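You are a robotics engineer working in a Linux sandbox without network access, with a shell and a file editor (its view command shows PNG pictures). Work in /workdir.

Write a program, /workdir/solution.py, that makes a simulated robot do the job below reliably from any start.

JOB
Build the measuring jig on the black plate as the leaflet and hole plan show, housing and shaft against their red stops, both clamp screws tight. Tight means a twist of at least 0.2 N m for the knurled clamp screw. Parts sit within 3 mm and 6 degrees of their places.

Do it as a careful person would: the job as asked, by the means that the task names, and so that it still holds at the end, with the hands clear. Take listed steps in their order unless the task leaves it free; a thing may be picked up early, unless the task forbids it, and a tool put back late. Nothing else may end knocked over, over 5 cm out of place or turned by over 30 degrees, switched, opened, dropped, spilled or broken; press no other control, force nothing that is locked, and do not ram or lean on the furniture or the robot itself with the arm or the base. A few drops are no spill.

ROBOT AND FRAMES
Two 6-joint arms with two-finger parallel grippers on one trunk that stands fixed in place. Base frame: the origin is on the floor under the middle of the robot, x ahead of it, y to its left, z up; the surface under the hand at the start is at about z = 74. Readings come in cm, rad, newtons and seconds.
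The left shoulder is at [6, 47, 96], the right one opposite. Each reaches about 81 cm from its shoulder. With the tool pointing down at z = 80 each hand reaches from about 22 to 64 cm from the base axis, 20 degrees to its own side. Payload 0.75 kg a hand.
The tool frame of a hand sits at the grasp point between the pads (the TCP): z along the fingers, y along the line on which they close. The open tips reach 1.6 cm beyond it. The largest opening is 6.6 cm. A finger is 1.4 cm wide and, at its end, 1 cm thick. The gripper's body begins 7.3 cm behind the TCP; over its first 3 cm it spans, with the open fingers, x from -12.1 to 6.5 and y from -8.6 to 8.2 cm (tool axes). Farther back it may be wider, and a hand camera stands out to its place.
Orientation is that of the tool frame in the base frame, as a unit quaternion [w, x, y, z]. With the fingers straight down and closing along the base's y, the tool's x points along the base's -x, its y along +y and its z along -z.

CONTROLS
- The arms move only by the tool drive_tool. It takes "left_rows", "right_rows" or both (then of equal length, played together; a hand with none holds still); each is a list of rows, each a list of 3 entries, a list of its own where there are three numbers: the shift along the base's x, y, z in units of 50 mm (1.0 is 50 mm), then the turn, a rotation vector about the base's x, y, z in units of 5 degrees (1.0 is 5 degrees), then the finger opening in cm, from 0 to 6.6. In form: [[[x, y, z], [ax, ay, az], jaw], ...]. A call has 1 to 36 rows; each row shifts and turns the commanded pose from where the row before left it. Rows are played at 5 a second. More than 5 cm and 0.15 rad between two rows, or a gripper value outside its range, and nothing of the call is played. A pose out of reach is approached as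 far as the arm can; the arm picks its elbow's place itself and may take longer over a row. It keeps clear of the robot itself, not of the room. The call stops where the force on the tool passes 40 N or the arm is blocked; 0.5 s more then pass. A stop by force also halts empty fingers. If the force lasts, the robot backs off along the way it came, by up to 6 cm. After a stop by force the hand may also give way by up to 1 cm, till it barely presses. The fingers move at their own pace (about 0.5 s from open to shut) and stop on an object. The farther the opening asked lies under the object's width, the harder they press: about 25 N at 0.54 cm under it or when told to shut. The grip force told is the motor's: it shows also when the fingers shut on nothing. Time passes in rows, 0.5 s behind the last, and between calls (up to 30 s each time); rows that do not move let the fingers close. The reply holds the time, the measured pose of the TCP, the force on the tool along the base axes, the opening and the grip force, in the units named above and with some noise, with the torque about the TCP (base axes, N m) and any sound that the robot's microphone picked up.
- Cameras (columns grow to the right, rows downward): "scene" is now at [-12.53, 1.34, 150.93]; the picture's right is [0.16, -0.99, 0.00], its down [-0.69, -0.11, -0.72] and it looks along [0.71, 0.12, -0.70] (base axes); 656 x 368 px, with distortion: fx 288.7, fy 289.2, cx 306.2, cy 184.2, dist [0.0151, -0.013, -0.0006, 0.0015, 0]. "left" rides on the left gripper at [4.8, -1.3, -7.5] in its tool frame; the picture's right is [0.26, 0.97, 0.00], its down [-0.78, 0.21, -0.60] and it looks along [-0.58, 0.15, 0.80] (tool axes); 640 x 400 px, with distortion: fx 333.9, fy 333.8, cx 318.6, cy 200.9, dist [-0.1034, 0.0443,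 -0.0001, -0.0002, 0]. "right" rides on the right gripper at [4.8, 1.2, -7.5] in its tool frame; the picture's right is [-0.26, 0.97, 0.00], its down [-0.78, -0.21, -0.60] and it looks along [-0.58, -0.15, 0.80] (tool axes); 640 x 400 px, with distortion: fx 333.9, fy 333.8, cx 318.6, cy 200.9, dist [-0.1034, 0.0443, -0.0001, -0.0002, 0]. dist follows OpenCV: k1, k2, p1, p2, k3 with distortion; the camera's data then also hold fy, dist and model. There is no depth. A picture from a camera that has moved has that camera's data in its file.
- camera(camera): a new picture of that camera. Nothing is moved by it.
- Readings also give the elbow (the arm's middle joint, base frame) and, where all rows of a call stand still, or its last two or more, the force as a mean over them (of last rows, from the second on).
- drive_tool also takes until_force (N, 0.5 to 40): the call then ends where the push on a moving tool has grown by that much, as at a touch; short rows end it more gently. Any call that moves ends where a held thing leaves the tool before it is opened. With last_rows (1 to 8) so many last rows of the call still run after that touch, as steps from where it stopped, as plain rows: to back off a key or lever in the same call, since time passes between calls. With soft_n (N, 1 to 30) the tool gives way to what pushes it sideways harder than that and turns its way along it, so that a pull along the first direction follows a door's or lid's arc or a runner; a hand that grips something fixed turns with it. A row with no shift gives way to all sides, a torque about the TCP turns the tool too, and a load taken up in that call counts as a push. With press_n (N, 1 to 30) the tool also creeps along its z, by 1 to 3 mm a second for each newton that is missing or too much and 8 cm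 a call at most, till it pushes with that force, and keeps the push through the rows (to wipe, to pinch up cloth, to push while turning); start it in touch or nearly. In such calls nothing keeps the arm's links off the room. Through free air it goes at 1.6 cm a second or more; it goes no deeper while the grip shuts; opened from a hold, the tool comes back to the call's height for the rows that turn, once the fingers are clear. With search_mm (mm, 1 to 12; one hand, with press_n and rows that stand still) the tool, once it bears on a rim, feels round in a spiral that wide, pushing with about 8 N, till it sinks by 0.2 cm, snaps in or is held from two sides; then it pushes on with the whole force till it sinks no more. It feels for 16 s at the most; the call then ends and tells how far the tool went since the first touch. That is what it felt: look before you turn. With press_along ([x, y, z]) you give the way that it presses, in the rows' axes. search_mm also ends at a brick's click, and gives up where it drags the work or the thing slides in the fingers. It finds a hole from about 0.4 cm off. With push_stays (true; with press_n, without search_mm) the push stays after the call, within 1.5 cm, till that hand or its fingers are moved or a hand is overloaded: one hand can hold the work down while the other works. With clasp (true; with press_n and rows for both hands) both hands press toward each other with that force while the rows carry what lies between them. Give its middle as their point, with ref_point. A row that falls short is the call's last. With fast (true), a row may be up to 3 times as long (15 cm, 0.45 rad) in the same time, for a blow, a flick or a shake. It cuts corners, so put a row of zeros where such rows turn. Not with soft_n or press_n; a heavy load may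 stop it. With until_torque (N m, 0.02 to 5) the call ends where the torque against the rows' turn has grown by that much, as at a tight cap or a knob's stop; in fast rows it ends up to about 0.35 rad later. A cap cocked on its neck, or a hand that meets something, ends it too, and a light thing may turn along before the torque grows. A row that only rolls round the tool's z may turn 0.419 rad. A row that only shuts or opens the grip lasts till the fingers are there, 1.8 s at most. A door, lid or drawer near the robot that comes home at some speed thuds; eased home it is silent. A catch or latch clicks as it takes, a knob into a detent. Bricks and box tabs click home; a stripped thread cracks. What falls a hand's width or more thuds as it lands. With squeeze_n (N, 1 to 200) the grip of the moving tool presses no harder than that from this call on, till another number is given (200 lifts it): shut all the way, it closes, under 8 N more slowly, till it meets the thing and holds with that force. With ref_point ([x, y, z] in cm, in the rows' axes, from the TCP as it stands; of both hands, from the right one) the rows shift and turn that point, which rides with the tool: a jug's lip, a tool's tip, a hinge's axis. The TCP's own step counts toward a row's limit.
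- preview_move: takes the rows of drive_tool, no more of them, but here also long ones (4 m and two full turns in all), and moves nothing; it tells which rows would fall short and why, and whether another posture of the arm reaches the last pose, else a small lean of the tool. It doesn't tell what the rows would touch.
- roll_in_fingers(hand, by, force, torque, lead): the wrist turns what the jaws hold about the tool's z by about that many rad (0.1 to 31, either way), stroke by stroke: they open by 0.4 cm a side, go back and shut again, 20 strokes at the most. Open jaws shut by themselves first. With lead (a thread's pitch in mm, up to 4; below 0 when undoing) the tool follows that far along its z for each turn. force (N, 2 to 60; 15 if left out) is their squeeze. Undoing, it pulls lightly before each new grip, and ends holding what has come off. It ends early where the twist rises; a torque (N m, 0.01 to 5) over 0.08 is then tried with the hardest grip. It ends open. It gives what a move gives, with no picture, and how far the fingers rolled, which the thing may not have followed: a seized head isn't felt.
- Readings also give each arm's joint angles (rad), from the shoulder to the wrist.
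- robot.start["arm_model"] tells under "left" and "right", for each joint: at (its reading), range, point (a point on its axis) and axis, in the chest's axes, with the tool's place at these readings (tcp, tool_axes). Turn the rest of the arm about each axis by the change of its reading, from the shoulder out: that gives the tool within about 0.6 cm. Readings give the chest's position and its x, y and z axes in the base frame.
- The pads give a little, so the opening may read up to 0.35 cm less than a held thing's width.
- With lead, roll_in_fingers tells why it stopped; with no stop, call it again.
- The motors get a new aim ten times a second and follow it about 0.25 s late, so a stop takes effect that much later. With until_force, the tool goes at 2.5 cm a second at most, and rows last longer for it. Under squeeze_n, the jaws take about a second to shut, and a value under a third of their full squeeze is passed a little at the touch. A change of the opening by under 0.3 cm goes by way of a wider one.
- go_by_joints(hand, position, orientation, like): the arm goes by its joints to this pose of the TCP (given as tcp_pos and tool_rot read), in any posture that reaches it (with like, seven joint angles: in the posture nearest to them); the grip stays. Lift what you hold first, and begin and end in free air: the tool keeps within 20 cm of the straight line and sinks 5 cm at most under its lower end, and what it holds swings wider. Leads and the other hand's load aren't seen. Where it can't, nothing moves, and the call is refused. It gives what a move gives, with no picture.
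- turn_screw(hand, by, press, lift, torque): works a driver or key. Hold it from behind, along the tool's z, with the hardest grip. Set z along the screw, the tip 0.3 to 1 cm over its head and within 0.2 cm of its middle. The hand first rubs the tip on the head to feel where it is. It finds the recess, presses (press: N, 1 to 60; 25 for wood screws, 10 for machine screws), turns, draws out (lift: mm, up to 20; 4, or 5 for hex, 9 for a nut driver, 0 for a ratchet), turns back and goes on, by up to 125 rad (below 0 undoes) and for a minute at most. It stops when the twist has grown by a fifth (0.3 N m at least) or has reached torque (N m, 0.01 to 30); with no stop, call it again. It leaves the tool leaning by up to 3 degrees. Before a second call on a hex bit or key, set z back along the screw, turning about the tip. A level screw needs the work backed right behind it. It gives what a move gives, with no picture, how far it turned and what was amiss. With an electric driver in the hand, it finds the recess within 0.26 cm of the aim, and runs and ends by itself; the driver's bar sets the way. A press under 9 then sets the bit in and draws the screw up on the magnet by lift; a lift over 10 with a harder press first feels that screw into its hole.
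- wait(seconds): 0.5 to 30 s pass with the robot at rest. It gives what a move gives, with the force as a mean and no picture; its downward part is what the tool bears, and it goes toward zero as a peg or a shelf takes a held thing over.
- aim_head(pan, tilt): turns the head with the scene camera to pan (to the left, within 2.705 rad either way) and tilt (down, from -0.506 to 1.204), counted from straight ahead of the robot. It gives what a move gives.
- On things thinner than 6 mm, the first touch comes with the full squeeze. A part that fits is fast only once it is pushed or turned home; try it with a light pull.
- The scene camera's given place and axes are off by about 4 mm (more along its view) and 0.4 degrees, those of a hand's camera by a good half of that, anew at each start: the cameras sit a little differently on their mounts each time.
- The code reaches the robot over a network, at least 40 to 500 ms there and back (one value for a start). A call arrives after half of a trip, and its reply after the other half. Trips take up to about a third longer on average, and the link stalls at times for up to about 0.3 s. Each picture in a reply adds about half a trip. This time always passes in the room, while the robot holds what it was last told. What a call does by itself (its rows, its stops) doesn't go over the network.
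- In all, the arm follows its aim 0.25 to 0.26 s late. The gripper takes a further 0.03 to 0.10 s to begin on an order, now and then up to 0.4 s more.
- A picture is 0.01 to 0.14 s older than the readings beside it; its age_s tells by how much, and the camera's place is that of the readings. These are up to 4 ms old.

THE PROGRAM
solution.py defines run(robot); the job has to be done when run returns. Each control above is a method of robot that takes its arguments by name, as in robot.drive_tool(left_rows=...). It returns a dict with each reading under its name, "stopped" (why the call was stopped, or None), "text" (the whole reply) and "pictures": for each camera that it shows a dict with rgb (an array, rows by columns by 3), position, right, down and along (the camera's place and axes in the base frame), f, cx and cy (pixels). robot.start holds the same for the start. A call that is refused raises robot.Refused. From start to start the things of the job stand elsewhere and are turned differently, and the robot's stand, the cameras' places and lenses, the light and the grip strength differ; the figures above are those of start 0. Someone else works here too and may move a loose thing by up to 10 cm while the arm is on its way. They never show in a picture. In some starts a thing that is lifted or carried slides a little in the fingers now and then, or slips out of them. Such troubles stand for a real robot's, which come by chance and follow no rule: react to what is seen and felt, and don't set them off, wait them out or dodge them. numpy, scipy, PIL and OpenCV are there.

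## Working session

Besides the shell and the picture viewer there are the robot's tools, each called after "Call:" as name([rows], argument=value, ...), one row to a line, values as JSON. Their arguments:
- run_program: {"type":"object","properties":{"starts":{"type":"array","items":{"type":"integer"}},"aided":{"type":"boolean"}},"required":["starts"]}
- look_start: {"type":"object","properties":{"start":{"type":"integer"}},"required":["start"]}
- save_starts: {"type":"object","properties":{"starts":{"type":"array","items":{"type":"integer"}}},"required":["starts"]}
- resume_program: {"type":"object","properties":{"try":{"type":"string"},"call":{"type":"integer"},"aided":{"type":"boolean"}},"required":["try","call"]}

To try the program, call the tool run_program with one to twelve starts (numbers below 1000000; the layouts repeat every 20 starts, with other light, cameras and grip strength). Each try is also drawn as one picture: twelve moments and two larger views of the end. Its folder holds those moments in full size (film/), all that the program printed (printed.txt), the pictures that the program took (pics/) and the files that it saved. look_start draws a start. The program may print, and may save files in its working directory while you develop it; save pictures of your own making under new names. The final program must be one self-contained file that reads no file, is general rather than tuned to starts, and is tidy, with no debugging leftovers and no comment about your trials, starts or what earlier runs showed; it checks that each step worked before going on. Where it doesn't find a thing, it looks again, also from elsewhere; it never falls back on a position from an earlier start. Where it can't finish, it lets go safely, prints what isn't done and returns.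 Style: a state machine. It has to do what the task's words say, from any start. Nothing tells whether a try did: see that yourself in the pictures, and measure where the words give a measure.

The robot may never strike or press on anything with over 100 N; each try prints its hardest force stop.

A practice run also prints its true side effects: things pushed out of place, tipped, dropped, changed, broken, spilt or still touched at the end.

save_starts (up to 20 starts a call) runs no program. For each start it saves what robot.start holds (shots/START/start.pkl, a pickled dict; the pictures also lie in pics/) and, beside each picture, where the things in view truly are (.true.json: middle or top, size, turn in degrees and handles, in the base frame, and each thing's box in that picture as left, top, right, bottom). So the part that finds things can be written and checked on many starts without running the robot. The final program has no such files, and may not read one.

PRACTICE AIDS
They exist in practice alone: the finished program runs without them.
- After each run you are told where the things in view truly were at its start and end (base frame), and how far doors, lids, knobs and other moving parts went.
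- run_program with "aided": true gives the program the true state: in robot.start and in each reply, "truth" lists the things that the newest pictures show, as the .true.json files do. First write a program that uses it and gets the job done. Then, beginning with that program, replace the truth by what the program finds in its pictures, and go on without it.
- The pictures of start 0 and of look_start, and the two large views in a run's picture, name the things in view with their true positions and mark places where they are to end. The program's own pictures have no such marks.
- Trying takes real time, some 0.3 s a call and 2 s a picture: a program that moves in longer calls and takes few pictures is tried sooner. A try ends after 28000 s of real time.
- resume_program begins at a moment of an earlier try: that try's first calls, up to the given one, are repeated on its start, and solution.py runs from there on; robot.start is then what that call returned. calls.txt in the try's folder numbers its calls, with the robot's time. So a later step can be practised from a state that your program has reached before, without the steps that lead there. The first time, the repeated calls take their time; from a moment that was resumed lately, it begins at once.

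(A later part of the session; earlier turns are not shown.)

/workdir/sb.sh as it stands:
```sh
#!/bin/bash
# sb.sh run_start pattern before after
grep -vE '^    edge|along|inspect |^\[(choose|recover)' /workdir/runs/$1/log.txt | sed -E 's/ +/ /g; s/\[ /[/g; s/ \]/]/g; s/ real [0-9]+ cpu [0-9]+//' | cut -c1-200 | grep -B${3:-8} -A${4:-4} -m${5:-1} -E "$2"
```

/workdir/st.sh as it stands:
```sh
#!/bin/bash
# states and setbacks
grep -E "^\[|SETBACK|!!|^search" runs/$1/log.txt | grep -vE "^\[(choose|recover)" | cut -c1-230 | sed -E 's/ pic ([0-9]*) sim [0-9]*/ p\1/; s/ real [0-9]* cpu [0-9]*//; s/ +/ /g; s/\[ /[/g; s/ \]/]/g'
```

```bash
cd /workdir; cp final_v2.py solution.py; cmp solution.py runs/029_start150/solution.py && echo "final restored"; ./st.sh 030_start81 | cut -c1-170 | grep -B3 -A2 -E "SETBACK|!!" | head -70
```

```text
final restored
[put] call 650 p97 lean 11d
[fetch] call 676 p105 housing [-12.2 -24.34 -0.63] > the rests left cost 3.5 lean 40c w3.5
[put] call 699 p108 lean 40c
 !! 700 stopped in row 7 (left hand): the arm was blocked; the commanded pose is now the measured one {'stopped in row 7 (left hand)': 'the arm was blocked; the commanded
SETBACK the left arm was stopped: stopped in row 7 (left hand): the arm was blocked; the commanded pose is now the measured one 
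 !! 701 stopped in row 8 (left hand): the arm was blocked; the commanded pose is now the measured one {'stopped in row 8 (left hand)': 'the arm was blocked; the commanded
SETBACK the left arm was stopped: stopped in row 8 (left hand): the arm was blocked; the commanded pose is now the measured one 
 !! 703 stopped in row 5 (left hand): the force on the tool passed its limit at 40 N (the readings are from after the stop); the commanded pose is now the measured one {'
SETBACK the left arm was stopped: stopped in row 5 (left hand): the force on the tool passed its limit at 40 N (the readings are from after the stop); the commanded pose 
 !! 707 stopped in row 4 (left hand): the force on the tool passed its limit at 40 N (the readings are from after the stop); the commanded pose is now the measured one {'
 !! 709 stopped in row 5 (left hand): the force on the tool passed its limit at 40 N (the readings are from after the stop); the commanded pose is now the measured one {'
 !! 711 stopped in row 4 (left hand): the force on the tool passed its limit at 40 N (the readings are from after the stop); the commanded pose is now the measured one {'
 !! 713 stopped in row 6 (left hand): the force on the tool passed its limit at 40 N (the readings are from after the stop); the commanded pose is now the measured one {'
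SETBACK the left arm was stopped: stopped in row 6 (left hand): the force on the tool passed its limit at 40 N (the readings are from after the stop); the commanded pose 
[inspect] call 726 p110 
[fetch] call 743 p113 housing [-2.87 57.42 -0.65] > the rests left cost 0.4 lean 11d w3.5
```

```bash
cd /workdir; ./st.sh 030_start89 | cut -c1-170 | grep -B3 -A2 -E "SETBACK|!!" | head -50; ./sb.sh 030_start81 'blocked' 10 6 2 | cut -c1-190
```

```text
[fetch] call 130 p27 rest post [17.63 38.58 -0.43] > B5 left cost 0.9 lean 11c w1.8
[put] call 145 p30 lean 11c
[fetch] call 165 p32 rest post [23.31 42.52 -0.44] > C4 left cost 1.2 lean 23c w1.8
SETBACK the rest post is not where it was 
[search] call 172 p34 
search 0 2 [] []
--
[put] call 636 p103 lean 11d
[fetch] call 652 p107 housing [-6.35 -29.67 -0.64] > the rests right cost 3.4 lean 39c w3.5
[put] call 665 p110 lean 40c
SETBACK the housing has slid too far in the fingers 
[inspect] call 684 p113 
[fetch] call 699 p116 housing [-7.88 -25.63 -0.57] > the rests right cost 3.6 lean 39c w3.5
[put] call 714 p119 lean 40c
SETBACK the housing has slid too far in the fingers 
[inspect] call 734 p122 
[fetch] call 750 p125 housing [-8.02 -25.7 -0.58] > the rests right cost 3.5 lean 39c w3.5
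[put] call 766 p128 lean 40c
SETBACK the housing is not well seated at the rests 
[inspect] call 814 p147 
[shove] call 829 p150 housing [2.13 2.85 3.4] > the rests left cost 0.0 lean 11d w3.5
[inspect] call 862 p163 
[fetch] call 878 p166 strap [-8.49 -46.5 -1.54] > B6 right cost 2.7 lean 23d w1.8
[put] call 891 p169 lean 23d
 !! 892 stopped in row 9 (right hand): the held thing left the tool; the commanded pose is now the measured one {'stopped in row 9 (right hand)': 'the held thing left the
SETBACK the strap has slipped out of the fingers 
[search] call 894 p169 
search 0 2 [] []
[fetch] call 676 pic 105 sim 975 housing [-12.2 -24.34 -0.63] > the rests left cost 3.5 lean 40c w3.5
 sync True [-0.12 -2.12 0.01 0.16 2.08 -0.42] [-2.59 -2.82 6.47 -2.66 -4.2 -3.2 0.33 -1.59 -1.42 0.17 0.64 2.33]
 sync True [3.48 -13.66 7.01 -2.17 2.65 2.28] [-1.29 -0.08 5.19 0.15 -0.89 -1.66 0.38 -1.07 -0.37 3.48 3.63 0.23]
 locate ['0.84', '0.86', '0.86'] [0.18 -0.11 -0.98 0.35 0.17 -0.07] [-11.71 -22.85 -2.13]
 locate ['0.85', '0.88', '0.88'] [0.03 -0.27 0.1 0.04 0.03 0.01] [-11.71 -22.88 -2.12]
 locate ['0.84', '0.88', '0.88'] [0.05 -0.02 0.21 0. -0.02 -0.] [-11.71 -22.88 -2.1]
 off [-2.3 0. -0.07 0. 0.14 0.]
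 grip [-2.3 0. -0.07 0. 0.14 0.] 3.54 3.5 33.4
 truth [-12.1 -24.4 0.2] yaw -72.0 tilt 0 est-true [-0.74 0.08 -9.02]
[put] call 699 pic 108 sim 1009 lean 40c
 !! 700 stopped in row 7 (left hand): the arm was blocked; the commanded pose is now the measured one {'stopped in row 7 (left hand)': 'the arm was blocked; the commanded pose is now the mea
SETBACK the left arm was stopped: stopped in row 7 (left hand): the arm was blocked; the commanded pose is now the measured one 
 truth [-12.5 -23.1 -0.1] yaw -72.0 tilt 4 est-true [3.26 -12.92 -6.02]
 !! 701 stopped in row 8 (left hand): the arm was blocked; the commanded pose is now the measured one {'stopped in row 8 (left hand)': 'the arm was blocked; the commanded pose is now the mea
SETBACK the left arm was stopped: stopped in row 8 (left hand): the arm was blocked; the commanded pose is now the measured one 
 !! 703 stopped in row 5 (left hand): the force on the tool passed its limit at 40 N (the readings are from after the stop); the commanded pose is now the measured one {'stopped in row 5 (le
SETBACK the left arm was stopped: stopped in row 5 (left hand): the force on the tool passed its limit at 40 N (the readings are from after the stop); the commanded pose is now the measured 
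 sync False [-1.21 -0.8 -22.85 3.18 1.33 -6.44] [-0.88 -2.96 0.3 -0.77 -7.96 -2.25 0.38 -0.74 5.39 -2.09 -1.72 -0.14]
```

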